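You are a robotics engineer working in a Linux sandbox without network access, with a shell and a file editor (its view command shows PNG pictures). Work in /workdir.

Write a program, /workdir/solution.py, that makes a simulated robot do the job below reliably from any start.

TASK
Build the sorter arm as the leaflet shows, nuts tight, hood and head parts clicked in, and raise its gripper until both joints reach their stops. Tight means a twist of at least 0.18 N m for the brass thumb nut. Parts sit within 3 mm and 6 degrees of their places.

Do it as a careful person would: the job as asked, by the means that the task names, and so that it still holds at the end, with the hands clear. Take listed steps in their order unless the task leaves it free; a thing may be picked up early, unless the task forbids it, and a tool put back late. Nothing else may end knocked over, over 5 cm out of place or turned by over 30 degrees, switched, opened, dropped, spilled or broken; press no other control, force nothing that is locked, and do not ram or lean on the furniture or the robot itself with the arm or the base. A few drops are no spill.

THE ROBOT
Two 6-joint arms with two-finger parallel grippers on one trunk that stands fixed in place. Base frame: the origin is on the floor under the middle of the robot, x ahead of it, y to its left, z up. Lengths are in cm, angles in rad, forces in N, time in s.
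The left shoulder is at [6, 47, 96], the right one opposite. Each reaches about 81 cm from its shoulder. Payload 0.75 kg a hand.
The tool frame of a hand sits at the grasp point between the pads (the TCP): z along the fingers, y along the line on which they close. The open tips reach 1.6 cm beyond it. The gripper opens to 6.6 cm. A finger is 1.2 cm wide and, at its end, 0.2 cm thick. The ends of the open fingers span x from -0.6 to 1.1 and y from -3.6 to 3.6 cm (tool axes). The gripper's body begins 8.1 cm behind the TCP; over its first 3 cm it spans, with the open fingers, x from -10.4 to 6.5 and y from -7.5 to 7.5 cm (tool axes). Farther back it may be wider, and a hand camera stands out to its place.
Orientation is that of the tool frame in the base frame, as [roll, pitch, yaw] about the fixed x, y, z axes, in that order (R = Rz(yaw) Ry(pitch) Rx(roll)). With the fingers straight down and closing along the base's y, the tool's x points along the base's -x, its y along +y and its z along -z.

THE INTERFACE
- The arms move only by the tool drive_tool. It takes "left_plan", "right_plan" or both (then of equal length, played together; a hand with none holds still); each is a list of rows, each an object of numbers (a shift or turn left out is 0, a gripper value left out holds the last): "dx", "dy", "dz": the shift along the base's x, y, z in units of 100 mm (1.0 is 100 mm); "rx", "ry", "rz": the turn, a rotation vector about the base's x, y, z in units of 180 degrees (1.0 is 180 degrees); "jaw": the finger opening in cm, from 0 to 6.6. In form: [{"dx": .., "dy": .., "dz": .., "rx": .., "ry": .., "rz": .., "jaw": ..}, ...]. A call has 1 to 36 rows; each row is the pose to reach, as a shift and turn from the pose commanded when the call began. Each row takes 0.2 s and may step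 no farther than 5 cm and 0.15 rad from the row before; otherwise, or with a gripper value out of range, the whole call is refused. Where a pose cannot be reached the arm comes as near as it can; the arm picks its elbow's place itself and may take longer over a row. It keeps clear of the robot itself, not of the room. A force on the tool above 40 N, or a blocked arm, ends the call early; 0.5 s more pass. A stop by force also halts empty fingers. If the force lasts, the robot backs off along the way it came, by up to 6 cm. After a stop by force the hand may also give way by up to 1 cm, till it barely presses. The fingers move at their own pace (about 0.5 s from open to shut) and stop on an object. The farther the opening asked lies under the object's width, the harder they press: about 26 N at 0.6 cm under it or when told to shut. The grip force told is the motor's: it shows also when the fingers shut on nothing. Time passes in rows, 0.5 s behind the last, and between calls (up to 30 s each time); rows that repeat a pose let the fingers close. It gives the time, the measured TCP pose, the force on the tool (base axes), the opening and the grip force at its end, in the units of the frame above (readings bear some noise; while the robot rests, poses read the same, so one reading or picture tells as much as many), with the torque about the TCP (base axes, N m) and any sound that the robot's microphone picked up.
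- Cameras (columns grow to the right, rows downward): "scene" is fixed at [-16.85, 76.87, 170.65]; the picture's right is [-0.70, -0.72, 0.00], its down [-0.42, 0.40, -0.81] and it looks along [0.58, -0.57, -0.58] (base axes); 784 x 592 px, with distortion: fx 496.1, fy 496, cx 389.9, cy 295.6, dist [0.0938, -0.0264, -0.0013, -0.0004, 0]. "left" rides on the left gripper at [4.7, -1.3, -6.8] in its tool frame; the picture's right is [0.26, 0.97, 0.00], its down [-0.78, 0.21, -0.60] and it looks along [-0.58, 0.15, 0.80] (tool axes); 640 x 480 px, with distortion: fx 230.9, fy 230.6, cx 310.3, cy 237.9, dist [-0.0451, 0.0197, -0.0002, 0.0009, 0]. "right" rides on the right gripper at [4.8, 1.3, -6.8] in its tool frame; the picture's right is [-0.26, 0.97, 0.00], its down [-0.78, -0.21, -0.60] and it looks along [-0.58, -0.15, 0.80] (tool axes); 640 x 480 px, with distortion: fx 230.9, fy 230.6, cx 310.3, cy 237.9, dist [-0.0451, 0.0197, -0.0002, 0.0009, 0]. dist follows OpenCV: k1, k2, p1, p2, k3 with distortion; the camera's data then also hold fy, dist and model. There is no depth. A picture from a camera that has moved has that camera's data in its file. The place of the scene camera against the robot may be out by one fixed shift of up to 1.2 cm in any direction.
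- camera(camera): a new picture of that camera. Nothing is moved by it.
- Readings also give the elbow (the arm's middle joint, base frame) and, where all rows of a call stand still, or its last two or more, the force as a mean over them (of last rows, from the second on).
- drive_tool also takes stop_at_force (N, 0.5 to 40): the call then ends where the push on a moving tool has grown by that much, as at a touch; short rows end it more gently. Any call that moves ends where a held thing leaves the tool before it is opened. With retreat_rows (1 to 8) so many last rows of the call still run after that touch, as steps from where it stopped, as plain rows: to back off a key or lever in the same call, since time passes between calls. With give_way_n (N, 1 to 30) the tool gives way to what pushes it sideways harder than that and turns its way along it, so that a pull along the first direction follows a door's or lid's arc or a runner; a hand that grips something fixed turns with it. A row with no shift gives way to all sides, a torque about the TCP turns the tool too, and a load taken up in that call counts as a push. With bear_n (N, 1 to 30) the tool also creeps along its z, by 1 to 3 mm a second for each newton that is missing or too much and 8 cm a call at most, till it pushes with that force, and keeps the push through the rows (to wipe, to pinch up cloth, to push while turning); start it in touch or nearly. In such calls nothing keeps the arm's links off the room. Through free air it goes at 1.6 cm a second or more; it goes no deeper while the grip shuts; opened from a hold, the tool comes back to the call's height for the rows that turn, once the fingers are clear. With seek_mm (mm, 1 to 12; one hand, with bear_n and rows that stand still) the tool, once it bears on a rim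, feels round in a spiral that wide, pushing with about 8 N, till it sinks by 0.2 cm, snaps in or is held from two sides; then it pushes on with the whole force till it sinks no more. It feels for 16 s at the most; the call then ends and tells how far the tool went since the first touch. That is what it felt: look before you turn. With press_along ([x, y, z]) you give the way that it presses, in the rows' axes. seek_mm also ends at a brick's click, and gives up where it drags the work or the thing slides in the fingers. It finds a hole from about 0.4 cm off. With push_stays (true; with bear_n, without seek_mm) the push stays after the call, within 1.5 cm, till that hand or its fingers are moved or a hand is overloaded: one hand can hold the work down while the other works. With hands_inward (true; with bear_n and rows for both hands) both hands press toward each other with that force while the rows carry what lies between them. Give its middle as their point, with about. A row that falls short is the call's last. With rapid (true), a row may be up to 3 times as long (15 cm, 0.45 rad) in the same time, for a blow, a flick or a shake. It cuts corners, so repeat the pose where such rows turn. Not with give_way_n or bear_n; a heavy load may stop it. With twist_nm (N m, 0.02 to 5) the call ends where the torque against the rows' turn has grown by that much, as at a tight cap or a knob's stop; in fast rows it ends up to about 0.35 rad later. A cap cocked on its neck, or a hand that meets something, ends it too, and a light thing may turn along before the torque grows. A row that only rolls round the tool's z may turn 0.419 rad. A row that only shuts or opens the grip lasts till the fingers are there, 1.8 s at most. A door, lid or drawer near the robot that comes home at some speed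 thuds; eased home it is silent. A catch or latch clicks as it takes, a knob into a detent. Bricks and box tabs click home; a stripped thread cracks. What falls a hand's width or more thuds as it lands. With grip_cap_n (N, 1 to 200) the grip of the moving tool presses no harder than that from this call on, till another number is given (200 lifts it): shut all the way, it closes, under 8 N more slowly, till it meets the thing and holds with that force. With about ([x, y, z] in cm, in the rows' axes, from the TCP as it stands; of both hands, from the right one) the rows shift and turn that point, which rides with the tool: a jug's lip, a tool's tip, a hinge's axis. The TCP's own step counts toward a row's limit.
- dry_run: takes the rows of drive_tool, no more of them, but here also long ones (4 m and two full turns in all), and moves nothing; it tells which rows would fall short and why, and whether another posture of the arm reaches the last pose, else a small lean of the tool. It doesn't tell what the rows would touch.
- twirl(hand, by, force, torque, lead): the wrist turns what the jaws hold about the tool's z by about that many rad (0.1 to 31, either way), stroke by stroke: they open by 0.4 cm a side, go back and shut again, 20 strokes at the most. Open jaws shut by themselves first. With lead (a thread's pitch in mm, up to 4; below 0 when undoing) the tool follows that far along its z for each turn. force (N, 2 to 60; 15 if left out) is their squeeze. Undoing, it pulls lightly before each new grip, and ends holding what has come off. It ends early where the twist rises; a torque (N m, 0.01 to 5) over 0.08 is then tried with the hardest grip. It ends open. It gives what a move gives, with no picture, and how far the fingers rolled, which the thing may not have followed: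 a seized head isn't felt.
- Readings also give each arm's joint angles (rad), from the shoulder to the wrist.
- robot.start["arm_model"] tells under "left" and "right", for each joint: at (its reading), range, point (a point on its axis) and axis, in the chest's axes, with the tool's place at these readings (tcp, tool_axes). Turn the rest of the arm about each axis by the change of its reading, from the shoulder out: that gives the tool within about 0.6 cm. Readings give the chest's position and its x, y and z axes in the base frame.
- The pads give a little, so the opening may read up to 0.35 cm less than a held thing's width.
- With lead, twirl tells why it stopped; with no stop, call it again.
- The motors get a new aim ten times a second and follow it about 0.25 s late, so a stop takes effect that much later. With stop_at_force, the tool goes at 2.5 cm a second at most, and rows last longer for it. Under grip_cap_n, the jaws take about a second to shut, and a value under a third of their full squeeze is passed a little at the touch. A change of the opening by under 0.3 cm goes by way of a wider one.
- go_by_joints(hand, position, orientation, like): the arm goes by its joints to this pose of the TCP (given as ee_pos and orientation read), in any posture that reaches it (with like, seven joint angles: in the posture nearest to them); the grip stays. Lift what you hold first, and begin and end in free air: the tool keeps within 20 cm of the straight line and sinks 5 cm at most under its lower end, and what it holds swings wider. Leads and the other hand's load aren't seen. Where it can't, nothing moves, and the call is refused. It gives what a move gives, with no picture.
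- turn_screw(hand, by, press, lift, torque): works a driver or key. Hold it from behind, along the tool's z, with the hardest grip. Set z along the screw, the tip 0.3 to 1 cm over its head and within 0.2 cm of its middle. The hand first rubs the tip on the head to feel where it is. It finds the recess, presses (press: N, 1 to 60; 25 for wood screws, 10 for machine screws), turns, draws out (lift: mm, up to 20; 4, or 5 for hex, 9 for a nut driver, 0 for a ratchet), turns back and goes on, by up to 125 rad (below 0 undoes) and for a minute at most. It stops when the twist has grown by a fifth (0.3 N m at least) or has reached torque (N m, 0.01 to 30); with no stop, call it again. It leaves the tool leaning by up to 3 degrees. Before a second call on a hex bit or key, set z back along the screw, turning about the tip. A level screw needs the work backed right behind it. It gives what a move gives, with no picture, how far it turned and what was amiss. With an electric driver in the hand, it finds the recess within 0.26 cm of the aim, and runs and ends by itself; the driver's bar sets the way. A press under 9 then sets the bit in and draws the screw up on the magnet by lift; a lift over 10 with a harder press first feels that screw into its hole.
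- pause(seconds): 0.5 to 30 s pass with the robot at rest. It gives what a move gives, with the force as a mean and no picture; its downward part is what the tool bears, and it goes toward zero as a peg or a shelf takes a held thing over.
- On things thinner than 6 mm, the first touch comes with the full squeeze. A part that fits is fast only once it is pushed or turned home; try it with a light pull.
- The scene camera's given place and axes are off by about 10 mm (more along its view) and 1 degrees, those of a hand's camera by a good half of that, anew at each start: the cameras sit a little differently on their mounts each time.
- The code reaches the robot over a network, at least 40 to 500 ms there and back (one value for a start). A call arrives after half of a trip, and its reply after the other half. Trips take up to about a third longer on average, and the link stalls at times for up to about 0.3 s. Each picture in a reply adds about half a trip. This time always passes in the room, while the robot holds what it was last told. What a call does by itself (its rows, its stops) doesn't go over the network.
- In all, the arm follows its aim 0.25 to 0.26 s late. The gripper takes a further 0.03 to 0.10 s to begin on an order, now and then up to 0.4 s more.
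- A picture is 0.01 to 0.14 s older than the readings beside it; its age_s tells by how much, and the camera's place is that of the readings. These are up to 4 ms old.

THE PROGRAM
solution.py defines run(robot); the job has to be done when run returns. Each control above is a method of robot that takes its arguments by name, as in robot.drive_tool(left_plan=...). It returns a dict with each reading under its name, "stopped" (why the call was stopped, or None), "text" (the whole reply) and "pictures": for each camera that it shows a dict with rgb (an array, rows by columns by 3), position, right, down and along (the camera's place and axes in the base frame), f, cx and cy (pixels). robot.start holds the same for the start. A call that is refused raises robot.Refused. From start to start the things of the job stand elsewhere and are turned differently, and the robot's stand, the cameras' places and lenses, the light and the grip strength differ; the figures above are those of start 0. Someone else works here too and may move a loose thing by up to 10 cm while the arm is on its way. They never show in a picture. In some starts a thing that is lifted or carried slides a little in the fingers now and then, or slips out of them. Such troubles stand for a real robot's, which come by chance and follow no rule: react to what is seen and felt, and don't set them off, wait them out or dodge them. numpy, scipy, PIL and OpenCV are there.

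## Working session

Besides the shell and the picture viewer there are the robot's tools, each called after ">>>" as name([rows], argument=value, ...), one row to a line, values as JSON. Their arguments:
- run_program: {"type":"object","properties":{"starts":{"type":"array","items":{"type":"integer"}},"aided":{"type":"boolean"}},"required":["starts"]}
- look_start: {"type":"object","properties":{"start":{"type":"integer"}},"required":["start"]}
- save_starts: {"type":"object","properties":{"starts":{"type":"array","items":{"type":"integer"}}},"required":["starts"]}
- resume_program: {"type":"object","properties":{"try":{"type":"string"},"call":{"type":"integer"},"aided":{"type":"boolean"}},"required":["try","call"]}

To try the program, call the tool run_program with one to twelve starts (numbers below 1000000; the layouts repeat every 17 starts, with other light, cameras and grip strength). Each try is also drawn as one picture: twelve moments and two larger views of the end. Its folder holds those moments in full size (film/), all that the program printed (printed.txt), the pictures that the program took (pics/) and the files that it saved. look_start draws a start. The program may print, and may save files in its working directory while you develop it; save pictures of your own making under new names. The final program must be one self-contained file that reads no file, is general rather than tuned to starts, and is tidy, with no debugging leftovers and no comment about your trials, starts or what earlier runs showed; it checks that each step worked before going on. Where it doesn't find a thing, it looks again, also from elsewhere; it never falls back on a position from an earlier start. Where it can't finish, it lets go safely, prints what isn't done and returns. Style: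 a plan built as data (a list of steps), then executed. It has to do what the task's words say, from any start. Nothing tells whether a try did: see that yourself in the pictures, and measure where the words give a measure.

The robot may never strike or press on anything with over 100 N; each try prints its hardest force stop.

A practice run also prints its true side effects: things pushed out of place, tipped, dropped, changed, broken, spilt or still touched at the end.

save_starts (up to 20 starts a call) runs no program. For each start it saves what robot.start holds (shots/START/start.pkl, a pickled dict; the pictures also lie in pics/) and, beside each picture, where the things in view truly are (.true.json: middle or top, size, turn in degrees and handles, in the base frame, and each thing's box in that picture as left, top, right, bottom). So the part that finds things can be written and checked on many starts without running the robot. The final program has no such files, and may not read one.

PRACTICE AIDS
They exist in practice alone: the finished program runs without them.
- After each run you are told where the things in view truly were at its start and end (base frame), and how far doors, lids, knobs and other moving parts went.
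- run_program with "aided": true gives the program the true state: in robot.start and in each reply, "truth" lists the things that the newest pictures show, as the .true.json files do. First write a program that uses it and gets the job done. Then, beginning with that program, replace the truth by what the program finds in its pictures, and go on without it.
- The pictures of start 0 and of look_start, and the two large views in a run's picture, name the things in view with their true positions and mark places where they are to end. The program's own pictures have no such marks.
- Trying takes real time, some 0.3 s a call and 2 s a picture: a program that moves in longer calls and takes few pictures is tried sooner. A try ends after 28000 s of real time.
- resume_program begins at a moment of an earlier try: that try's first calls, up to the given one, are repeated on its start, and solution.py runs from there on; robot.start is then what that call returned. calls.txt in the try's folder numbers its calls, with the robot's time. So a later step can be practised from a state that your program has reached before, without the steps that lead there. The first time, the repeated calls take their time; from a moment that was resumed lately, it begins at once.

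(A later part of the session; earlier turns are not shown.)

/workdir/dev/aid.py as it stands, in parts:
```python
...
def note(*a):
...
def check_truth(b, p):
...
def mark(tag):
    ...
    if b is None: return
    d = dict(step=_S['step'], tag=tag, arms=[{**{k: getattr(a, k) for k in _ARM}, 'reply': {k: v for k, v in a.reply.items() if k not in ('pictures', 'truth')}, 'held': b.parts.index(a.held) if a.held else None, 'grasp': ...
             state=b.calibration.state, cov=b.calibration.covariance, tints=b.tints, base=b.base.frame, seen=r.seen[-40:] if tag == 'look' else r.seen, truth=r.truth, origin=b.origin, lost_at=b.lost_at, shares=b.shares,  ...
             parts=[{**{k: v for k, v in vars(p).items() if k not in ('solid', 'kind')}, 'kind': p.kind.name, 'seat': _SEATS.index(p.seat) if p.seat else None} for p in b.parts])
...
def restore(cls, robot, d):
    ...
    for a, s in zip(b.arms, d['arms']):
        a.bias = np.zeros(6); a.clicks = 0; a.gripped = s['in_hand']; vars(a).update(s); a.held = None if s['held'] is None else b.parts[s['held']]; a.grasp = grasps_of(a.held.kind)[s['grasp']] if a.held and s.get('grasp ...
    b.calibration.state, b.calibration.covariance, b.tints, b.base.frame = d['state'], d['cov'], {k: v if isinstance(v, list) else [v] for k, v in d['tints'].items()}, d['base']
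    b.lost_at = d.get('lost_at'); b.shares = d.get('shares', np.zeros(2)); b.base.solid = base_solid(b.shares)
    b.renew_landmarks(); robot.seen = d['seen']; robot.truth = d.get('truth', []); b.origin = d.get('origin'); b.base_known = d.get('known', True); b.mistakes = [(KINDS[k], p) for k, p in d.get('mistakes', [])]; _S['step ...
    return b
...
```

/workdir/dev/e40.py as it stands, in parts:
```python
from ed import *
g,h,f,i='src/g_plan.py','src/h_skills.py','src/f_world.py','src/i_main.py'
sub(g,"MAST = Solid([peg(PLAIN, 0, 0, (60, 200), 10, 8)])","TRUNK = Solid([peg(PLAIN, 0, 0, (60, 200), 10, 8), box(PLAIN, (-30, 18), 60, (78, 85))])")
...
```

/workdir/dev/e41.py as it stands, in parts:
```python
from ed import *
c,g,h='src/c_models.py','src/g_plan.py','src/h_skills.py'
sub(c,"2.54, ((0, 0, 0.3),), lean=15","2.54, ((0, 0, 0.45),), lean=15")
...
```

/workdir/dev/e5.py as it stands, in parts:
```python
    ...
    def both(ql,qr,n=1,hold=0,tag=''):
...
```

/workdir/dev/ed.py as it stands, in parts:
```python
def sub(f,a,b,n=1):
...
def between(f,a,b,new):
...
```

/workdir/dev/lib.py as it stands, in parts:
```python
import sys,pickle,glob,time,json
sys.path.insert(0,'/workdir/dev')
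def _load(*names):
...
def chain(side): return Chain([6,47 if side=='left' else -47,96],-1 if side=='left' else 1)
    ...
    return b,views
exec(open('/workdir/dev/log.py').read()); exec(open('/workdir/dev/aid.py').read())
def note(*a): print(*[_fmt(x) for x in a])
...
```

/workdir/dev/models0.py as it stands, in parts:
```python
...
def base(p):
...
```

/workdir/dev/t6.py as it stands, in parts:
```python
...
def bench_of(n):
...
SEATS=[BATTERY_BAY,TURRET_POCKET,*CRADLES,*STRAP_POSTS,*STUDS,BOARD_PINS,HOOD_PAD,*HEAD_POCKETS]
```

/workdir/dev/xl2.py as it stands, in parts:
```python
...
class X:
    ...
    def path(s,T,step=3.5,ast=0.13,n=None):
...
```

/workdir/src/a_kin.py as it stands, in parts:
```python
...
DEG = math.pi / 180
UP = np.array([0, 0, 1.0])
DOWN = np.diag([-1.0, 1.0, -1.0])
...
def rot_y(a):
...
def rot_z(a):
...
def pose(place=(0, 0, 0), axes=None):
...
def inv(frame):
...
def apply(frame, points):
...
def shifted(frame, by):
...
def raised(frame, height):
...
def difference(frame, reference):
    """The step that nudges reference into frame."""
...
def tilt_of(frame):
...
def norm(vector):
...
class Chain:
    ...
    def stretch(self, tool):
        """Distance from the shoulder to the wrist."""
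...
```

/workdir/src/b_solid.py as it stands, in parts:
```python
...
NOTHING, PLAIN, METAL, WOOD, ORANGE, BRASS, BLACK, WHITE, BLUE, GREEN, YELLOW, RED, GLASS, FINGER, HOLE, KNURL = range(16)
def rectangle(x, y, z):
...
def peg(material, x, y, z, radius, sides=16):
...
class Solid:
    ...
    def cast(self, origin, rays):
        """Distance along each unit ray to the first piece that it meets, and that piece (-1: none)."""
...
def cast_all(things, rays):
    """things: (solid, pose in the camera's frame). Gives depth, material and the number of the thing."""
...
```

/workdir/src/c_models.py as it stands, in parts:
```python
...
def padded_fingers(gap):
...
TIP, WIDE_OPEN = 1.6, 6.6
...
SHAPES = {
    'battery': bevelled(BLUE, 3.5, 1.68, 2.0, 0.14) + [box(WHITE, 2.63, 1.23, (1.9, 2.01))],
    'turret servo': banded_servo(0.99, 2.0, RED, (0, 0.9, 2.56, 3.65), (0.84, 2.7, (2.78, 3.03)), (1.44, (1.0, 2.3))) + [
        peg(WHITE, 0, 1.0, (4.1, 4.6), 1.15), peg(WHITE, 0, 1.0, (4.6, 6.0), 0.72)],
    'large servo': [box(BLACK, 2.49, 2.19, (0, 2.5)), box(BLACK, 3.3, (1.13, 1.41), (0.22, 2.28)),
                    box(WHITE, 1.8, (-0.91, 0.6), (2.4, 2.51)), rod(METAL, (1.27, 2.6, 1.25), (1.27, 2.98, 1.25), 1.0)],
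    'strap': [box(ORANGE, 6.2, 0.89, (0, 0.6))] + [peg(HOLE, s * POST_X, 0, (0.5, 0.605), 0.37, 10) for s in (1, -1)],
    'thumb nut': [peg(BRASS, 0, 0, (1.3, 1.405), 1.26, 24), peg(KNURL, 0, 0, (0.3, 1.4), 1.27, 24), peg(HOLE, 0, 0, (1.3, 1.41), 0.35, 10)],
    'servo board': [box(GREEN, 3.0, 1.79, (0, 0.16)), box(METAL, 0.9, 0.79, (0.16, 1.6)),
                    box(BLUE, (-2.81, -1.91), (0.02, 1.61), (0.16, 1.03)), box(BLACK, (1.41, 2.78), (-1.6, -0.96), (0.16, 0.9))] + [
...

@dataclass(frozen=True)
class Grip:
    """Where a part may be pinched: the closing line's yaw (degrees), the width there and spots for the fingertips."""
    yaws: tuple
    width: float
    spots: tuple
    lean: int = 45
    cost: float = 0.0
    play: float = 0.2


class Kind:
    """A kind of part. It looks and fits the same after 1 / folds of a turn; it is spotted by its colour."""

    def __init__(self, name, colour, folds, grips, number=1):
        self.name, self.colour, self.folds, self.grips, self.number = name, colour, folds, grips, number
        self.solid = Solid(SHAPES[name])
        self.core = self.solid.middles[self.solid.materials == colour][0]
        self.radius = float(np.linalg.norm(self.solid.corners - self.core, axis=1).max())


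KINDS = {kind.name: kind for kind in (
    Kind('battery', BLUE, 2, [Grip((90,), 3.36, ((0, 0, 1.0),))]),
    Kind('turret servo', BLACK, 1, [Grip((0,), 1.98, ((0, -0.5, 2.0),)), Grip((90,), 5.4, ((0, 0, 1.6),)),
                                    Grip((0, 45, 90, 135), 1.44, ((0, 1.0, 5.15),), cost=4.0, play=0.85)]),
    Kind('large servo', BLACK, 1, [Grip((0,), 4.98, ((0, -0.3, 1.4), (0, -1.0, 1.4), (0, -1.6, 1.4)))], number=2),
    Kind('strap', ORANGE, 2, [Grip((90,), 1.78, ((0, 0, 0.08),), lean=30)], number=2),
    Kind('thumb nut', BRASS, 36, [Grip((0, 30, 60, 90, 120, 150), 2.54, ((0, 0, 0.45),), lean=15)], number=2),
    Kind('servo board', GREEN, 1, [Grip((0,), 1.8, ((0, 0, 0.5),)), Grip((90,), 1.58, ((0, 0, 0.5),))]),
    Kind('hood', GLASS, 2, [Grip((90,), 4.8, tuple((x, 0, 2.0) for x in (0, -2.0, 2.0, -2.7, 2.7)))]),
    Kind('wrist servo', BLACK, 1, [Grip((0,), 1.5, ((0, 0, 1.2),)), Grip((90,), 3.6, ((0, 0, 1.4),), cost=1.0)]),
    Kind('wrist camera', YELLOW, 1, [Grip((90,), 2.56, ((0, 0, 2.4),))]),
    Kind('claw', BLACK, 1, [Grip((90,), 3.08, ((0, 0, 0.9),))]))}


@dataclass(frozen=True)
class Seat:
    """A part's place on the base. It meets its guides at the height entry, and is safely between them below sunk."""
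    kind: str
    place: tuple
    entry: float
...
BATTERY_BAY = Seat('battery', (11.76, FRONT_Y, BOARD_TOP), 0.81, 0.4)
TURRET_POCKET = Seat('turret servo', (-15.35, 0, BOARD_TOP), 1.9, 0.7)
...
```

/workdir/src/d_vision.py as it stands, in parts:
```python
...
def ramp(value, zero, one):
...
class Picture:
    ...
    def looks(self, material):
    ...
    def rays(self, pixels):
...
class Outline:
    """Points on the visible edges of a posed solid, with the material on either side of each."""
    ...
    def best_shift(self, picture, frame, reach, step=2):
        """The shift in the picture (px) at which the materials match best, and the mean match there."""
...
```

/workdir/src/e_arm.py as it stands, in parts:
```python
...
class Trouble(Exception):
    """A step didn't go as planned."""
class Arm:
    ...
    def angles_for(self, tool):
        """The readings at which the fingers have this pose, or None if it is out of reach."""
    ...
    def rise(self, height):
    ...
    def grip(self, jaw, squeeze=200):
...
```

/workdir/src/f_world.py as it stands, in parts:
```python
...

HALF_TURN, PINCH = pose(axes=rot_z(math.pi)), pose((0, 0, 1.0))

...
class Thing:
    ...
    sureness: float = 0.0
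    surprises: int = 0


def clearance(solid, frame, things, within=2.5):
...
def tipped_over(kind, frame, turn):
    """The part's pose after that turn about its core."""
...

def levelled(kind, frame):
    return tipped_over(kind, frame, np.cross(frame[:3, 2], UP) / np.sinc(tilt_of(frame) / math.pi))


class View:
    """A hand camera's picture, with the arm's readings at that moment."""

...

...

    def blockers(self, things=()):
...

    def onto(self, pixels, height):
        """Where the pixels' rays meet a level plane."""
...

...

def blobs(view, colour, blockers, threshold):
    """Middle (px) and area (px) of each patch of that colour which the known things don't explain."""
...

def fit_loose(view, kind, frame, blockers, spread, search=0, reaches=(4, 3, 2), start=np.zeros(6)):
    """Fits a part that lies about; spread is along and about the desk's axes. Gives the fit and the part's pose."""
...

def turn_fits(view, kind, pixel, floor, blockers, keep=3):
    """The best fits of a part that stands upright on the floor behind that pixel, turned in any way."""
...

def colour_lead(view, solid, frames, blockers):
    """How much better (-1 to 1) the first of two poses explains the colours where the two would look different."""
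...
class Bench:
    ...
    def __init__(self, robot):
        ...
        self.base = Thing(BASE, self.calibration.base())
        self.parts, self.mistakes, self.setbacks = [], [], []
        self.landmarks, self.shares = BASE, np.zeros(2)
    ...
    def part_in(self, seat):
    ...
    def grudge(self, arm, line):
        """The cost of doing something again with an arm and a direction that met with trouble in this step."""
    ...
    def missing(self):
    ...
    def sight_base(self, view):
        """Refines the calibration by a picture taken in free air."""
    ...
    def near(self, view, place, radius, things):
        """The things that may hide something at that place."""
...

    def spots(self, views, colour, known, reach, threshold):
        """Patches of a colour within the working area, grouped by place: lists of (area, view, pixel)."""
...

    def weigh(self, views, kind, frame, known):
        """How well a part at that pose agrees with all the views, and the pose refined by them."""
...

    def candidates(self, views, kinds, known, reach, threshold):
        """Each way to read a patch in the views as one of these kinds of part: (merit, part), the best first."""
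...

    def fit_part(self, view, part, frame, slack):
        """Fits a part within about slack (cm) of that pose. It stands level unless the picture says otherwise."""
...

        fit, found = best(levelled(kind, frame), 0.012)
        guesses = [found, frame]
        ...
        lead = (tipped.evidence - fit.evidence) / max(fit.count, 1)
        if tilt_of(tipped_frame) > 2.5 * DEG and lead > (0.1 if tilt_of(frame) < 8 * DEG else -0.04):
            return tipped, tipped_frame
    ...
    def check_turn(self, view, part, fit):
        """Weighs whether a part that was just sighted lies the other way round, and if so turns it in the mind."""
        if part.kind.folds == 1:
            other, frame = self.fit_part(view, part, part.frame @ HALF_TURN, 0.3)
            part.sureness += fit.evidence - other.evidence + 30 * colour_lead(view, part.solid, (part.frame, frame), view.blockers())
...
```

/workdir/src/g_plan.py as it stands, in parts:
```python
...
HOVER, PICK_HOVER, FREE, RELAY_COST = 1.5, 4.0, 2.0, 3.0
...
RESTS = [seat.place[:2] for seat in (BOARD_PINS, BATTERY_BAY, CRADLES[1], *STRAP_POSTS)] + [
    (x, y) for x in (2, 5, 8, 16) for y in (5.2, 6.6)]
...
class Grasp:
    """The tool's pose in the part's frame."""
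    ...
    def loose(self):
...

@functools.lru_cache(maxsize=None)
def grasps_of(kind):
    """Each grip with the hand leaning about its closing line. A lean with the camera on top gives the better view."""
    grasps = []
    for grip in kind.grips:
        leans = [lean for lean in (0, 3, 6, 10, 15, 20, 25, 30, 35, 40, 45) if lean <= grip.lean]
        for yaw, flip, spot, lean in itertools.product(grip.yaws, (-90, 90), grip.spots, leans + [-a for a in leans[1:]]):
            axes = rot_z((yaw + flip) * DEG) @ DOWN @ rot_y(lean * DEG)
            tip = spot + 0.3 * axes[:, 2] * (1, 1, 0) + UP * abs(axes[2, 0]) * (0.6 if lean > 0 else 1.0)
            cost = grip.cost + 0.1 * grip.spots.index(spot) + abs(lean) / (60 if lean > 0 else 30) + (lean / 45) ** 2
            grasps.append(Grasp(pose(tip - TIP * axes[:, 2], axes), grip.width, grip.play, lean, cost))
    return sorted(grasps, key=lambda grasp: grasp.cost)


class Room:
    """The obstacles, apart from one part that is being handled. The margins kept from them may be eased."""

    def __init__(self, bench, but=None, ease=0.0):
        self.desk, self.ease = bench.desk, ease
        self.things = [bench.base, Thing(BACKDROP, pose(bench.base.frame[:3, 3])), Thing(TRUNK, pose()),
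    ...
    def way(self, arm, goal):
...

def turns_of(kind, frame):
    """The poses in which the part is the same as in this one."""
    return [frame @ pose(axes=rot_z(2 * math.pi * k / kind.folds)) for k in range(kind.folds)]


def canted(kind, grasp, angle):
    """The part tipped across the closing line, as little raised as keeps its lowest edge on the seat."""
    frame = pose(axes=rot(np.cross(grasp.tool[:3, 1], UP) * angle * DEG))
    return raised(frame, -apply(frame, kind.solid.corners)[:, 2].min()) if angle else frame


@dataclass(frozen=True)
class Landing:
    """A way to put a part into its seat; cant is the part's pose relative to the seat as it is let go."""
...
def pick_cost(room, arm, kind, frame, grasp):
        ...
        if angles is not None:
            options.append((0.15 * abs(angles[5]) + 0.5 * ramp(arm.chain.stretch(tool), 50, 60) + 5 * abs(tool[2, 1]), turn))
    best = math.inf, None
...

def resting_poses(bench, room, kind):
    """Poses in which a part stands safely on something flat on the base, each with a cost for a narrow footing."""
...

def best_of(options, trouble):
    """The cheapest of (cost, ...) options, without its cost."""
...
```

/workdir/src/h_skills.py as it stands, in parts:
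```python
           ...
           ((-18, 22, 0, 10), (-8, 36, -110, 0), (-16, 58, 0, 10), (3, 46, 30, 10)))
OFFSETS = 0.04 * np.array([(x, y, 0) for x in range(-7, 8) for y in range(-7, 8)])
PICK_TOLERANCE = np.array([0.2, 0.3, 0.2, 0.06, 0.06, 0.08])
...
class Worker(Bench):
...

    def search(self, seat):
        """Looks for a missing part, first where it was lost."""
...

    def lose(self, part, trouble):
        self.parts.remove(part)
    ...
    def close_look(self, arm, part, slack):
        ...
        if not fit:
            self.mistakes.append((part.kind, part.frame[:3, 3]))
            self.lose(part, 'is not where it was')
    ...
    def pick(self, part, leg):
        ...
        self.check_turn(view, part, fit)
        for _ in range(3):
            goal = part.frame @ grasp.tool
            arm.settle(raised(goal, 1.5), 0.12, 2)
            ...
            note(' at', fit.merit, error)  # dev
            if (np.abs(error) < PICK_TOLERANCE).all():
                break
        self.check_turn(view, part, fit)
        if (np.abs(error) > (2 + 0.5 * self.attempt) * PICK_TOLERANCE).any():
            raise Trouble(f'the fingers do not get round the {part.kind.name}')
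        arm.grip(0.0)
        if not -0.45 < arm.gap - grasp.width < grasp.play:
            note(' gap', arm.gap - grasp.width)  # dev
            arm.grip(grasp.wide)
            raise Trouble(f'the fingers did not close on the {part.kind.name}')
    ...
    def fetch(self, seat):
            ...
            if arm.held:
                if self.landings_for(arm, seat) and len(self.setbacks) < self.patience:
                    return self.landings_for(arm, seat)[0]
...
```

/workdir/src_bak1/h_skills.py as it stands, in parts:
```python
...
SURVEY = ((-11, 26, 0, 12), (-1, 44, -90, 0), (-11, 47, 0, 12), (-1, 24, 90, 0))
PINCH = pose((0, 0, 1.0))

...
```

```bash
cd /workdir; cat > /tmp/e1.py <<'E'
import sys; sys.path.insert(0,'/workdir/dev')
from ed import *
f='src/c_models.py'
sub(f,"""    'thumb nut': [peg(BRASS, 0, 0, (1.3, 1.405), 1.26, 24), peg(KNURL, 0, 0, (0.3, 1.4), 1.27, 24), peg(HOLE, 0, 0, (1.3, 1.41), 0.35, 10)],
""","""    'thumb nut': [peg(BRASS, 0, 0, (1.3, 1.405), 1.26, 24), peg(KNURL, 0, 0, (0.3, 1.4), 1.27, 24), peg(BRASS, 0, 0, (0.295, 0.4), 1.26, 24),
                  peg(KNURL, 0, 0, (0, 0.3), 0.68), peg(HOLE, 0, 0, (-0.01, 1.41), 0.35, 10)],
""")
between(f,"class Kind:","@dataclass(frozen=True)\nclass Seat",'''@dataclass(frozen=True)
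class Posture:
    """A way for a part to lie: the side that faces up is tilt away from its top, toward heading (degrees).
    To be turned over, it is pinched where it has that width, at that height on its axis."""
    heading: float = 0.0
    tilt: float = 0.0
    width: float = 0.0
    height: float = 0.0

    @property
    def axes(self):
        return rot_y(-self.tilt * DEG) @ rot_z(-self.heading * DEG)

    @property
    def up(self):
        return self.axes[2]


UPRIGHT, HALF_TURN = Posture(), pose(axes=rot_z(math.pi))


class Kind:
    """A kind of part. It looks and fits the same after 1 / folds of a turn; it is spotted by its colour.
    After the motion twin it looks nearly the same, but doesn't fit. Falls are the postures it may topple into."""

    def __init__(self, name, colour, folds, grips, number=1, falls=(), twin=None):
        self.name, self.colour, self.folds, self.grips, self.number = name, colour, folds, grips, number
        self.postures, self.twin = (UPRIGHT, *falls), HALF_TURN if folds == 1 else twin
        self.solid = Solid(SHAPES[name])
        self.core = self.solid.middles[self.solid.materials == colour][0]
        self.radius = float(np.linalg.norm(self.solid.corners - self.core, axis=1).max())

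    def height_of(self, points, posture):
        """How high points in the part's frame are above what it lies on."""
        return points @ posture.up - (self.solid.corners @ posture.up).min()

    def righted(self, posture):
        """The next posture on the way to upright."""
        return max((other for other in self.postures if other.tilt < posture.tilt - 45), key=lambda other: other.tilt)


def opposite_falls(heading, *rest):
    return [Posture(heading + turn, *rest) for turn in (0, 180)]


KINDS = {kind.name: kind for kind in (
    Kind('battery', BLUE, 2, [Grip((90,), 3.36, ((0, 0, 1.0),))]),
    Kind('turret servo', BLACK, 1, [Grip((0,), 1.98, ((0, -0.5, 2.0),)), Grip((90,), 5.4, ((0, 0, 1.6),)),
                                    Grip((0, 45, 90, 135), 1.44, ((0, 1.0, 5.15),), cost=4.0, play=0.85)],
         falls=opposite_falls(0, 89, 5.4, 2.6) + opposite_falls(90, 76, 1.98, 1.9)),
    Kind('large servo', BLACK, 1, [Grip((0,), 4.98, ((0, -0.3, 1.4), (0, -1.0, 1.4), (0, -1.6, 1.4)))], number=2),
    Kind('strap', ORANGE, 2, [Grip((90,), 1.78, ((0, 0, 0.08),), lean=30)], number=2),
    Kind('thumb nut', BRASS, 36, [Grip((0, 30, 60, 90, 120, 150), 2.54, ((0, 0, 0.45),), lean=15)], number=2,
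         falls=[Posture(0, tilt, 2.54, 0.85) for tilt in (90, 180)], twin=pose((0, 0, 1.7), rot_y(math.pi))),
    Kind('servo board', GREEN, 1, [Grip((0,), 1.8, ((0, 0, 0.5),)), Grip((90,), 1.58, ((0, 0, 0.5),))]),
    Kind('hood', GLASS, 2, [Grip((90,), 4.8, tuple((x, 0, 2.0) for x in (0, -2.0, 2.0, -2.7, 2.7)))]),
    Kind('wrist servo', BLACK, 1, [Grip((0,), 1.5, ((0, 0, 1.2),)), Grip((90,), 3.6, ((0, 0, 1.4),), cost=1.0)],
         falls=opposite_falls(0, 90, 3.6, 1.9) + opposite_falls(90, 81, 1.5, 1.4)),
    Kind('wrist camera', YELLOW, 1, [Grip((90,), 2.56, ((0, 0, 2.4),))],
         falls=[Posture(0, 90, 2.56, 2.2), Posture(180, 80, 2.56, 2.2), *opposite_falls(90, 90, 1.34, 1.2)]),
    Kind('claw', BLACK, 1, [Grip((90,), 3.08, ((0, 0, 0.9),))]))}


''')

f='src/f_world.py'
sub(f,"HALF_TURN, PINCH = pose(axes=rot_z(math.pi)), pose((0, 0, 1.0))","PINCH = pose((0, 0, 1.0))")
sub(f,"    surprises: int = 0\n","    surprises: int = 0\n    astray: bool = False\n")
between(f,"def levelled(kind, frame):","class View:",'''def turns_of(kind, frame):
    """The poses in which the part is the same as in this one."""
    return [frame @ pose(axes=rot_z(2 * math.pi * k / kind.folds)) for k in range(kind.folds)]


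def lie_of(kind, frame):
    """The part's nearest posture, and the turn that would lay it level in that posture."""
    turns = turns_of(kind, frame)
    posture, up = max(((posture, turn[:3, :3] @ posture.up) for posture in kind.postures for turn in turns), key=lambda each: each[1][2])
    return posture, np.cross(up, UP) / np.sinc(math.acos(min(up[2], 1.0)) / math.pi)


''')
between(f,"def blobs(view","def fit_loose",'''def blobs(view, colour, blockers, threshold, on_known):
    """Middle (px) and area (px) of each patch of that colour beside the known things, or also on them where they lack it."""
    look = cv2.GaussianBlur(view.picture.looks(colour), (0, 0), 1.0)
    mask = cv2.morphologyEx((look > threshold).astype(np.uint8), cv2.MORPH_OPEN, np.ones((3, 3), np.uint8))
    rows, columns = np.nonzero(mask[::2, ::2])
    if len(rows):
        known = np.zeros(mask[::2, ::2].shape, np.uint8)
        material = cast_all(blockers, view.picture.rays(2 * np.c_[columns, rows]))[1]
        known[rows, columns] = np.isin(material, (colour, FINGER, PLAIN, KNURL, HOLE)) if on_known else material != NOTHING
        mask[cv2.dilate(cv2.resize(known, mask.shape[::-1], interpolation=cv2.INTER_NEAREST), np.ones((7, 7), np.uint8)) > 0] = 0
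    mask = cv2.morphologyEx(mask, cv2.MORPH_CLOSE, np.ones((5, 5), np.uint8))
    _, _, stats, middles = cv2.connectedComponentsWithStats(mask)
    return [(middle, stat[4]) for middle, stat in zip(middles[1:], stats[1:]) if stat[4] >= 20]


''')
between(f,"def turn_fits(","def colour_lead",'''def turn_fits(view, kind, posture, place, blockers, keep=3):
    """The best fits of a part that has that posture and its core near that place, turned in any way."""
    eye, trials = view.eye, []
    distance = norm(place - eye[:3, 3])
    search = int(min(24, 300 / distance))
    for yaw in np.arange(0, 360 if posture.tilt % 180 else 360 / kind.folds, 15) * DEG:
        frame = pose(place, rot_z(yaw) @ posture.axes) @ pose(-kind.core)
        outline = Outline(view.picture, kind.solid, inv(eye) @ frame, blockers, 110 / distance)
        if np.count_nonzero(outline.telling) > 8:
            trials.append((outline.best_shift(view.picture, inv(eye) @ frame, search)[1], frame))
    trials.sort(key=lambda trial: -trial[0])
    return [fit_loose(view, kind, frame, blockers, [2, 2, 0.4, 0.04, 0.04, 0.3], search, (4, 3, 3, 2)) for _, frame in trials[:keep]]


''')
between(f,"    def spots(self","    def weigh(",'''    def resting_place(self, view, pixel, height):
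        """The first place on a pixel's ray that is no more than that high above the base with its parts, or above a tray."""
        into = inv(self.base.frame)
        places = [view.onto(pixel, floor + height)[0] for floor in np.arange(self.desk + 0.4, self.desk + 13, 0.4)[::-1]]
        return next((place for place in places[:-1] if self.landmarks.cast(apply(into, place), -UP[None])[0][0] < height + 0.2), places[-1])

    def spots(self, views, colour, known, threshold, astray):
        """Patches of a colour within the working area, grouped by place: lists of (area, view, pixel)."""
        groups, reach = [], 28 if astray else 21
        for view in views:
            for pixel, area in blobs(view, colour, view.blockers(known), threshold, astray):
                place = self.resting_place(view, pixel, 1.4)
                ahead, aside = np.abs(place - self.base.frame[:3, 3])[:2]
                size = area * (norm(place - view.eye[:3, 3]) / view.picture.focal) ** 2
                if ahead < reach and aside < reach + 49 and 0.8 < size < 70:
                    group = next((group for middle, group in groups if norm(middle - place) < 2.0), None)
                    if group is None:
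                        groups.append((place, group := []))
                    group.append((area, view, pixel))
        return [(place, sorted(group, key=lambda spot: -spot[0])) for place, group in groups]

''')
between(f,"    def candidates(self","    def fit_part(",'''    def readings(self, views, kind, posture, spots, known):
        """The poses that a part in that posture may have behind these spots, each with its merit in all the views."""
        fits = []
        for _, view, pixel in spots:
            place = self.resting_place(view, pixel, kind.height_of(kind.core, posture))
            fits += turn_fits(view, kind, posture, place, view.blockers(self.near(view, place, kind.radius, known)))
        frames = [frame for fit, frame in sorted(fits, key=lambda each: -each[0].merit)[:4] if fit.merit > 0.35]
        tried = []
        for frame in frames + [frame @ HALF_TURN for frame in frames[:kind.folds == 1]]:
            if all(norm(difference(frame, other) * (1, 1, 1, 3, 3, 3)) > 0.7 for other in tried):
                tried.append(frame)
                yield self.weigh(views, kind, frame, known)

    def candidates(self, views, kinds, known, threshold, astray):
        """Each way to read a patch in the views as one of these kinds of part: (merit, part), the best first."""
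        found = []
        for colour in {kind.colour for kind in kinds}:
            for (_, group), kind in itertools.product(self.spots(views, colour, known, threshold, astray), kinds):
                for posture in kind.postures[:None if astray else 1] if kind.colour == colour else ():
                    for merit, frame in self.readings(views, kind, posture, group[:2], known):
                        doubts = sum(other is kind and lie is posture and norm(at - frame[:3, 3]) < 1.5 for other, lie, at in self.mistakes)
                        found.append((merit - 0.1 * doubts - 0.03 * (posture is not UPRIGHT), Thing(kind.solid, frame, kind, astray=astray)))
        return sorted(found, key=lambda each: -each[0])

    def take_stock(self, views, astray=False, least=0.4):
        """Adds the parts that the views show and that aren't known yet; no two of them share a place.
        Parts that have gone astray may lie farther off, on the base, or toppled over."""
        for threshold in (0.5, 0.35, 0.65):
            for merit, part in self.candidates(views, self.missing(), [self.base] + self.parts, threshold, astray):
                beside = [other if other.seat else Thing(other.solid, raised(other.frame, part.frame[2, 3] - other.frame[2, 3])) for other in self.parts]
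                if merit > least and part.kind in self.missing() and clearance(part.solid, part.frame, beside) > -0.2 - 0.3 * astray and (
                        clearance(part.solid, part.frame, [self.base]) > -0.5):
                    self.parts.append(part)
                    note(' found', part.kind.name, merit, lie_of(part.kind, part.frame)[0], apply(part.frame, part.kind.core)) if astray else 0  # dev

''')
sub(f,"fit, found = best(levelled(kind, frame), 0.012)","levelling = lie_of(kind, frame)[1]\n        fit, found = best(tipped_over(kind, frame, levelling), 0.012)")
sub(f,"if tilt_of(tipped_frame) > 2.5 * DEG and lead > (0.1 if tilt_of(frame) < 8 * DEG else -0.04):","if norm(lie_of(kind, tipped_frame)[1]) > 2.5 * DEG and lead > (0.1 if norm(levelling) < 8 * DEG else -0.04):")
sub(f,"""        if part.kind.folds == 1:
            other, frame = self.fit_part(view, part, part.frame @ HALF_TURN, 0.3)""","""        if part.kind.folds == 1 or part.astray and part.kind.twin is not None:
            other, frame = self.fit_part(view, part, part.frame @ part.kind.twin, 0.3)""")
sub(f,"self.parts, self.mistakes, self.setbacks = [], [], []","self.parts, self.mistakes, self.setbacks, self.snags = [], [], [], []")

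f='src/g_plan.py'
between(f,"def turns_of(","def canted(","")
sub(f,"class Room:\n",'''@functools.lru_cache(maxsize=None)
def righting_grasps(kind, posture):
    """Grasps from between the side that is up and the one that is to come up, with the fingertips off the ground in both."""
    grasps, onward = [], kind.righted(posture)
    for flip, share in itertools.product((0, 180), (0.39, 0.44, 0.5, 0.56, 0.61)):
        lean = onward.tilt + share * (posture.tilt - onward.tilt)
        axes = rot_z(posture.heading * DEG) @ rot_y(lean * DEG) @ DOWN @ rot_z(flip * DEG)
        tool = pose((0, 0, posture.height), axes) @ pose((-0.25, 0, 0.5 - TIP))
        for each in (posture, onward):
            tool = shifted(tool, max(0, 0.15 - kind.height_of(apply(tool, padded_fingers(posture.width).corners), each).min()) * each.up)
        grasps.append(Grasp(tool, posture.width, 0.25, round(lean), 2 * abs(share - 0.5)))
    return grasps


class Room:
''')
sub(f,"self.desk, self.ease = bench.desk, ease","self.desk, self.snags, self.ease = bench.desk, bench.snags, ease")
sub(f,"""            options.append((0.15 * abs(angles[5]) + 0.5 * ramp(arm.chain.stretch(tool), 50, 60) + 5 * abs(tool[2, 1]), turn))""",
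"""            snags = sum((tool[:3, 1] @ snag[:3, 1]) ** 2 for snag in room.snags if norm(snag[:3, 3] - tool[:3, 3]) < 2.5)
            options.append((0.15 * abs(angles[5]) + 0.5 * ramp(arm.chain.stretch(tool), 50, 60) + 5 * abs(tool[2, 1]) + 2 * snags, turn))""")
between(f,"def resting_poses(","def best_of(",'''def resting_poses(bench, room, kind, posture):
    """Poses in which a part lies safely on something flat on the base, each with a cost for a narrow footing."""
    lying = pose(axes=posture.axes) @ pose(-kind.core)
    corners = apply(lying, kind.solid.corners)
    low = corners[:, 2].min()
    bottom = np.abs(corners[corners[:, 2] < low + 0.35]).max(0)[:2]
    for (x, y), yaw in itertools.product(RESTS, np.arange(0, 360 if posture.tilt else 360 / kind.folds, 30) * DEG):
        frame = bench.base.frame @ pose((x, y, 0), rot_z(yaw))
        things = [(thing.solid, inv(frame) @ thing.frame) for thing in room.things]
        for footing, cost in ((1.3, 0), (0.72, 3)):
            half_x, half_y = np.minimum(0.9 * bottom, (1.3, footing))
            feet = np.r_[rectangle((-half_x, half_x), (-half_y, half_y), 12), [(0, 0, 12)]]
            heights = np.array([12 - cast_all([(solid, shifted(at, -foot)) for solid, at in things], -UP[None])[0][0] for foot in feet])
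            if np.isfinite(heights).all() and np.ptp(heights) < 0.05:
                frame = raised(frame, heights.min() - low) @ lying
                if clearance(kind.solid, raised(frame, 0.35), room.things) > 0.3:
                    yield cost, frame
                break


def relay_leg(bench, room, part, grasps, posture, onward_cost):
    """The best pick from which the part can be set down on the base in that posture, to go on from there."""
    picks = []
    for grasp, arm in itertools.product(grasps, bench.arms):
        cost, turn = pick_cost(room, arm, part.kind, part.frame, grasp)
        if cost < math.inf:
            picks.append(Leg(grasp.cost + cost + bench.grudge(arm, grasp.tool[:3, 1]), arm, grasp, turn))
    picks.sort(key=lambda pick: pick.cost)
    best = NO_LEG
    for risk, rest in sorted(resting_poses(bench, room, part.kind, posture), key=lambda each: each[0]) if picks else ():
        onward = risk + onward_cost(rest, best.cost - risk - picks[0].cost - 0.3)
        for pick in picks:
            if onward + pick.cost < best.cost - 0.3:
                cost, turn = pick_cost(room, pick.arm, part.kind, rest, pick.grasp)
                best = min(best, Leg(onward + pick.cost + cost, pick.arm, pick.grasp, pick.frame, turn), key=lambda leg: leg.cost)
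    return best


def righting_leg(bench, room, part, posture, direct_cost):
    """The best pick from which a toppled part can be set down on the base a quarter turn nearer to upright."""
    kind, onward = part.kind, part.kind.righted(posture)

    def onward_cost(rest, limit):
        if onward is UPRIGHT:
            return min(direct_cost(rest, limit), 5 * RELAY_COST)
        return min(pick_cost(room, arm, kind, rest, grasp)[0] for arm in bench.arms for grasp in righting_grasps(kind, onward))

    return relay_leg(bench, room, part, righting_grasps(kind, posture), onward, onward_cost)


def plan_leg(bench, part, seat):
    room, posture = Room(bench, part), lie_of(part.kind, part.frame)[0]
    options = landings(bench, room, seat, bench.arms, grasps_of(part.kind))

    def direct_cost(rest, limit):
        return direct_leg(room, part.kind, rest, options, limit).cost

    if posture is not UPRIGHT:
        return righting_leg(bench, room, part, posture, direct_cost)
    leg = direct_leg(room, part.kind, part.frame, options)
    if options and leg.cost > options[0].cost + RELAY_COST:
        relay = relay_leg(bench, room, part, [grasp for grasp in grasps_of(part.kind) if grasp.lean % 10 == 0], UPRIGHT, direct_cost)
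        if relay.cost + RELAY_COST / 2 < leg.cost:
            return replace(relay, cost=relay.cost + RELAY_COST / 2)
    return leg


''')

f='src/h_skills.py'
between(f,"    def search(self, seat):","    def lose(",'''    def look_round(self, place):
        """Close views of a place on the desk or the base, from up to three sides."""
        views, middle = [], np.r_[place[:2], self.desk + 2]
        arms = sorted(self.arms, key=lambda arm: abs(norm(arm.chain.shoulder - middle) - 45))
        for turn in (0, -75, 75):
            for (distance, lean), arm in itertools.product(CLOSE_VIEWS, arms):
                heading = math.atan2(*(middle - arm.chain.shoulder)[1::-1])
                tool = pose(middle, rot_z(heading) @ rot_y(-lean * DEG) @ rot_z(turn * DEG) @ DOWN) @ pose((0, 0, -distance))
                if arm.angles_for(tool) is not None and arm.chain.stretch(tool) < 59 and self.can_look_from(arm, raised(tool, -1)):
                    self.travel(arm, tool, WIDE_OPEN)
                    views.append(self.look(arm))
                    self.sight_base(views[-1])
                    break
        return views

    def search(self, seat):
        """Looks for a missing part, first where it was lost. What turns up in a wide view is looked at again from close by."""
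        kind, lost_at, self.lost_at = KINDS[seat.kind], self.lost_at, None
        if lost_at is not None and norm((lost_at - apply(self.base.frame, seat.place))[:2]) < 6:
            self.search_seat(seat)
        if lost_at is not None and kind in self.missing():
            self.take_stock(self.look_round(lost_at), astray=True, least=0.5)
        arms = self.arms[::-1] if lost_at is not None and lost_at[1] < self.base.frame[1, 3] else self.arms
        views = {arm: [] for arm in arms}
        for places, arm in itertools.product(SURVEYS, arms):
            if kind in self.missing():
                self.park(self.arms[arm is self.arms[0]])
                views[arm] += self.sweep(arm, places)
                self.parts = [part for part in self.parts if part.seat or self.weigh(views[arm], part.kind, part.frame, [self.base])[0] > 0.25]
                count = len(self.parts)
                self.take_stock(views[arm], astray=True)
                for part in self.parts[count:]:
                    close = self.look_round(part.frame[:3, 3])
                    self.parts.remove(part)
                    self.take_stock(views[arm] + close, astray=True)
                note('stock', len(self.parts), *[p.kind.name for p in self.parts if check_truth(self, p) > 1.5])  # dev
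        if not self.loose(kind) and not self.part_in(seat):
            raise Trouble(f'the {kind.name} is not to be seen')

''')
sub(f,"OFFSETS = 0.04","CLOSE_VIEWS = sorted(itertools.product((9, 12, 15, 19, 24), (0, 15, 30)), key=lambda view: view[0] + view[1] / 7)\nOFFSETS = 0.04")
sub(f,"self.mistakes.append((part.kind, part.frame[:3, 3]))","self.mistakes.append((part.kind, lie_of(part.kind, part.frame)[0], part.frame[:3, 3]))")
sub(f,"""            if (np.abs(error) < PICK_TOLERANCE).all():
                break
        self.check_turn(view, part, fit)
        if (np.abs(error) > (2 + 0.5 * self.attempt) * PICK_TOLERANCE).any():
""","""            if (np.abs(error) < PICK_TOLERANCE).all():
                break
            if error[2] < -0.4 and abs(error[1]) < 0.35:
                arm.rise(0.6)
                arm.grip(grasp.width + 0.5)
        self.check_turn(view, part, fit)
        if (np.abs(error) > (2 + 0.5 * self.attempt) * PICK_TOLERANCE).any():
            self.snags.append(goal)
""")
sub(f,"if self.landings_for(arm, seat) and len(self.setbacks) < self.patience:","if arm.grasp in grasps_of(kind) and self.landings_for(arm, seat) and len(self.setbacks) < self.patience:")
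sub(f,"        for _ in range(3):\n            legs =","        for _ in range(5):\n            legs =")

f='dev/aid.py'
sub(f,"'grasp': a.grasp and grasps_of(a.held.kind).index(a.grasp) if a.held else None}","'grasp': (grasps_of(a.held.kind).index(a.grasp) if a.grasp in grasps_of(a.held.kind) else vars(a.grasp)) if a.held else None}")
sub(f,"mistakes=[(k.name, p) for k, p in b.mistakes]","mistakes=[]")
sub(f,"a.grasp = grasps_of(a.held.kind)[s['grasp']] if a.held and s.get('grasp') is not None else None","a.grasp = (Grasp(**s['grasp']) if isinstance(s['grasp'], dict) else grasps_of(a.held.kind)[s['grasp']]) if a.held and s.get('grasp') is not None else None")
sub(f,"b.mistakes = [(KINDS[k], p) for k, p in d.get('mistakes', [])]; ","")
E
python /tmp/e1.py; cat dev/ed.py; grep -n "^class Kind\|^@dataclass\|^class " src/c_models.py; cat dev/t6.py | head -30
```

```text
def sub(f,a,b,n=1):
    f='/workdir/'+f if f[0]!='/' else f
    s=open(f).read(); assert a in s,(f,a); open(f,'w').write(s.replace(a,b) if n==0 else s.replace(a,b,n))
def between(f,a,b,new):
    f='/workdir/'+f if f[0]!='/' else f; s=open(f).read(); i=s.index(a); j=s.index(b,i) if b else len(s); open(f,'w').write(s[:i]+new+s[j:])
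137:@dataclass(frozen=True)
138:class Grip:
148:@dataclass(frozen=True)
149:class Posture:
169:class Kind:
211:@dataclass(frozen=True)
212:class Seat:
from lib import *
class Fake:
    class Refused(Exception): pass
    def __init__(s,start): s.start=start
    def go_by_joints(s,**k): raise s.Refused()
def bench_of(n):
    b=Worker(Fake(pickle.load(open(f'/workdir/shots/{n}/start.pkl','rb')))); T=layout(n)
    t=[t for t in T if t['name']=='sorter arm base'][0]; b.base.frame=pose([*t['centre'][:2],75.6],rot_z(t['yaw']*DEG))
    b.parts=[Thing(KINDS[k].solid,f,KINDS[k]) for k,f,_ in truth_parts(T)]
    return b
SEATS=[BATTERY_BAY,TURRET_POCKET,*CRADLES,*STRAP_POSTS,*STUDS,BOARD_PINS,HOOD_PAD,*HEAD_POCKETS]
```

```bash
cd /workdir/dev; cat > t10.py <<'E'
from t6 import *
ORDER=[TURRET_POCKET,BATTERY_BAY]+SEATS[2:]
rng=np.random.default_rng(int(sys.argv[1]))
for n in map(int,sys.argv[1:]):
    b=bench_of(n); t0=time.time(); print(n)
    for seat in ORDER:
        k=KINDS[seat.kind]; P=b.loose(k)
        if not P: continue
        p=P[0]; home=p.frame
        for posture in k.postures[1:]:
            s=f'  {k.name} {posture.heading}/{posture.tilt}:'
            for yaw in rng.uniform(0,6.3,1):
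                p.frame=pose(np.r_[home[:2,3],75.4+k.height_of(k.core,posture)],rot_z(yaw)@posture.axes)@pose(-k.core)
                for i in range(5):
                    t=time.time(); l=plan_leg(b,p,seat)
                    if l.arm is None: s+=f' NONE({clearance(p.solid,p.frame,[q for q in b.parts if q is not p]):.1f})'; break
                    s+=f' {l.arm.side[0]}{l.grasp.lean}={l.cost:.1f}'+(f'[{time.time()-t:.0f}s]' if time.time()-t>8 else '')
                    if l.rest is None: break
                    p.frame=l.rest; r=inv(b.base.frame)@l.rest; s+=f'>({r[0,3]:.0f},{r[1,3]:.0f})'
            print(s,flush=True)
        p.frame=b.base.frame@seat.frame; p.seat=seat
E
(timeout 550 python t10.py 0 1 4 > /tmp/a.txt 2>&1 &  timeout 550 python t10.py 5 15 11 > /tmp/b.txt 2>&1; wait); cat /tmp/a.txt /tmp/b.txt
```

```text
0
  turret servo 0/89: NONE(0.8)
  turret servo 180/89: r50=2.3>(12,-6) l-20=1.6
  turret servo 90/76: r38=6.1>(2,-6) l20=5.4
  turret servo 270/76: r33=4.6>(12,-6) l-20=1.6
  thumb nut 0/90: l50=4.2[9s]>(-9,-5) l0=0.4
  thumb nut 0/180: l145=4.0[24s]>(-10,-5) l55=7.4[8s]>(-9,-5) l0=0.4
  thumb nut 0/90: l55=4.1[11s]>(-9,-5) l0=0.0
  thumb nut 0/180: l140=4.2[23s]>(-10,-5) l55=7.1[11s]>(-9,-5) l0=0.0
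  wrist servo 0/90: r50=2.7>(2,-6) l40=2.2
  wrist servo 180/90: r55=4.5>(12,-6) r45=3.1
  wrist servo 90/81: r40=4.6>(12,-6) r45=3.1
  wrist servo 270/81: r45=4.2>(2,-6) l40=2.2
  wrist camera 0/90: r50=2.3>(12,-6) r35=1.7
  wrist camera 180/80: r35=19.3>(12,-6) NONE(0.0)
  wrist camera 90/90: r50=4.4>(12,-6) r35=1.8
  wrist camera 270/90: r50=3.2>(12,-6) r30=2.0
1
  turret servo 0/89: r50=7.5>(2,-6) l-10=7.0
  turret servo 180/89: NONE(1.0)
  turret servo 90/76: r38=6.2>(2,-6) l40=5.4>(-9,-5) l-20=1.1
  turret servo 270/76: r38=6.0>(2,-6) l30=5.3
  thumb nut 0/90: l50=5.0>(-9,-5) l3=1.4
  thumb nut 0/180: l145=4.2[23s]>(-10,-5) l55=8.6>(-9,-5) l3=1.4
  thumb nut 0/90: l55=4.2[9s]>(-9,-5) l0=0.2
  thumb nut 0/180: l140=4.3[23s]>(-10,-5) l55=7.4[9s]>(-9,-5) l0=0.2
  wrist servo 0/90: r55=2.8>(12,-6) r30=2.2
  wrist servo 180/90: r55=3.3>(12,-6) r40=2.1
  wrist servo 90/81: r49=4.5>(12,-6) r30=2.4
  wrist servo 270/81: r49=3.5>(12,-6) r40=2.0
  wrist camera 0/90: r50=1.7>(12,-6) r25=1.1
  wrist camera 180/80: r45=15.5>(2,-6) l40=7.1>(12,-6) r25=2.0
  wrist camera 90/90: r50=2.4>(12,-6) r25=1.3
  wrist camera 270/90: r50=2.3>(12,-6) r25=1.1
4
  turret servo 0/89: NONE(2.5)
  turret servo 180/89: NONE(2.5)
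  turret servo 90/76: NONE(2.5)
  turret servo 270/76: r33=4.7>(12,-6) l-20=1.5
  thumb nut 0/90: l50=3.7[19s]>(-9,-5) l0=0.0
  thumb nut 0/180: l140=4.0[39s]>(-10,-5) l55=7.0[19s]>(-9,-5) l0=0.0
  thumb nut 0/90: l55=4.6[20s]>(-9,-5) l0=0.0
  thumb nut 0/180: l140=4.0[39s]>(-10,-5) l55=7.0[20s]>(-9,-5) l0=0.0
  wrist servo 0/90: r55=2.7>(12,-6) r0=1.3
  wrist servo 180/90: r55=1.9>(12,-6) r3=1.3
  wrist servo 90/81: r40=2.2>(12,-6) r3=1.6
  wrist servo 270/81: r45=1.8>(12,-6) r-3=1.3
  wrist camera 0/90: r50=0.9>(12,-6) r0=0.2
  wrist camera 180/80: r45=0.8>(12,-6) r0=0.2
  wrist camera 90/90: r50=1.3>(12,-6) r0=0.2
  wrist camera 270/90: r50=1.3>(12,-6) r0=0.2
5
  turret servo 0/89: r54=10.0>(2,-6) l20=8.8
  turret servo 180/89: r54=7.0>(2,-6) l25=5.8
  turret servo 90/76: r38=15.5>(2,-6) l20=8.5>(-9,-5) l-20=1.1
  turret servo 270/76: r38=5.8>(2,-6) l30=5.5
  thumb nut 0/90: l55=6.6>(-9,-5) l-10=2.4
  thumb nut 0/180: l140=4.3[23s]>(-10,-5) r55=10.1>(-9,-5) l-10=2.4
  thumb nut 0/90: NONE(2.5)
  thumb nut 0/180: l140=4.3[23s]>(-10,-5) r55=8.1>(-9,-5) l0=0.3
  wrist servo 0/90: r55=3.2>(12,-6) r20=1.8
  wrist servo 180/90: r50=2.9>(12,-6) r40=2.1
  wrist servo 90/81: r49=4.1>(12,-6) r20=1.9
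  wrist servo 270/81: r40=2.6>(12,-6) r40=2.0
  wrist camera 0/90: r50=1.4>(12,-6) r-10=0.6
  wrist camera 180/80: r49=2.2>(12,-6) r6=1.0
  wrist camera 90/90: r50=1.9>(12,-6) r10=0.8
  wrist camera 270/90: r50=1.8>(12,-6) r-10=0.6
15
  turret servo 0/89: NONE(1.5)
  turret servo 180/89: NONE(-0.2)
  turret servo 90/76: NONE(2.5)
  turret servo 270/76: NONE(-0.5)
  thumb nut 0/90: l50=2.4[18s]>(12,-6) l3=1.2
  thumb nut 0/180: NONE(2.5)
  thumb nut 0/90: l55=4.2[14s]>(-9,7) r0=0.1
  thumb nut 0/180: NONE(2.5)
  wrist servo 0/90: NONE(2.5)
  wrist servo 180/90: NONE(2.5)
  wrist servo 90/81: r49=3.4>(-9,7) l0=1.4
  wrist servo 270/81: NONE(2.5)
  wrist camera 0/90: r50=4.0[9s]>(-9,7) l0=0.4
  wrist camera 180/80: r49=4.8[9s]>(-9,7) l0=0.4
  wrist camera 90/90: r50=1.2>(-9,7) l0=0.4
  wrist camera 270/90: r55=1.7>(-9,7) l0=0.4
11
  turret servo 0/89: NONE(1.6)
  turret servo 180/89: r50=8.0>(2,-6) l25=5.8
  turret servo 90/76: r38=15.3>(2,-6) l20=8.4>(-9,-5) l-20=1.1
  turret servo 270/76: r38=5.8>(2,-6) l30=5.5
  thumb nut 0/90: l50=5.9>(-9,-5) l-10=2.3
  thumb nut 0/180: l140=4.5[22s]>(-10,-5) r55=10.1>(-9,-5) l-10=2.3
  thumb nut 0/90: l50=3.9>(-9,-5) l0=0.3
  thumb nut 0/180: l140=4.4[21s]>(-10,-5) r55=8.1>(-9,-5) l0=0.3
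  wrist servo 0/90: NONE(2.5)
  wrist servo 180/90: r55=3.1>(12,-6) r40=2.1
  wrist servo 90/81: r45=2.7>(12,-6) r20=1.9
  wrist servo 270/81: r40=2.7>(12,-6) r-15=1.9
  wrist camera 0/90: r50=1.1>(12,-6) r-10=0.6
  wrist camera 180/80: NONE(2.5)
  wrist camera 90/90: NONE(2.5)
  wrist camera 270/90: r50=2.0>(12,-6) r15=0.7
```

```bash
cd /workdir; grep -n "def righting_grasps" -A 14 src/g_plan.py; grep -n "def righting_leg" -A 32 src/g_plan.py; ls runs | tail -2
```

```text
47:def righting_grasps(kind, posture):
48-    """Grasps from between the side that is up and the one that is to come up, with the fingertips off the ground in both."""
49-    grasps, onward = [], kind.righted(posture)
50-    for flip, share in itertools.product((0, 180), (0.39, 0.44, 0.5, 0.56, 0.61)):
51-        lean = onward.tilt + share * (posture.tilt - onward.tilt)
52-        axes = rot_z(posture.heading * DEG) @ rot_y(lean * DEG) @ DOWN @ rot_z(flip * DEG)
53-        tool = pose((0, 0, posture.height), axes) @ pose((-0.25, 0, 0.5 - TIP))
54-        for each in (posture, onward):
55-            tool = shifted(tool, max(0, 0.15 - kind.height_of(apply(tool, padded_fingers(posture.width).corners), each).min()) * each.up)
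56-        grasps.append(Grasp(tool, posture.width, 0.25, round(lean), 2 * abs(share - 0.5)))
57-    return grasps
58-
59-
60-class Room:
61-    """The obstacles, apart from one part that is being handled. The margins kept from them may be eased."""
270:def righting_leg(bench, room, part, posture, direct_cost):
271-    """The best pick from which a toppled part can be set down on the base a quarter turn nearer to upright."""
272-    kind, onward = part.kind, part.kind.righted(posture)
273-
274-    def onward_cost(rest, limit):
275-        if onward is UPRIGHT:
276-            return min(direct_cost(rest, limit), 5 * RELAY_COST)
277-        return min(pick_cost(room, arm, kind, rest, grasp)[0] for arm in bench.arms for grasp in righting_grasps(kind, onward))
278-
279-    return relay_leg(bench, room, part, righting_grasps(kind, posture), onward, onward_cost)
280-
281-
282-def plan_leg(bench, part, seat):
283-    room, posture = Room(bench, part), lie_of(part.kind, part.frame)[0]
284-    options = landings(bench, room, seat, bench.arms, grasps_of(part.kind))
285-
286-    def direct_cost(rest, limit):
287-        return direct_leg(room, part.kind, rest, options, limit).cost
288-
289-    if posture is not UPRIGHT:
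290-        return righting_leg(bench, room, part, posture, direct_cost)
291-    leg = direct_leg(room, part.kind, part.frame, options)
292-    if options and leg.cost > options[0].cost + RELAY_COST:
293-        relay = relay_leg(bench, room, part, [grasp for grasp in grasps_of(part.kind) if grasp.lean % 10 == 0], UPRIGHT, direct_cost)
294-        if relay.cost + RELAY_COST / 2 < leg.cost:
295-            return replace(relay, cost=relay.cost + RELAY_COST / 2)
296-    return leg
297-
298-
299-def best_of(options, trouble):
300-    """The cheapest of (cost, ...) options, without its cost."""
301-    cost, *best = min(options, key=lambda option: option[0], default=(math.inf,))
302-    if cost == math.inf:
031_start218
031_start219
```

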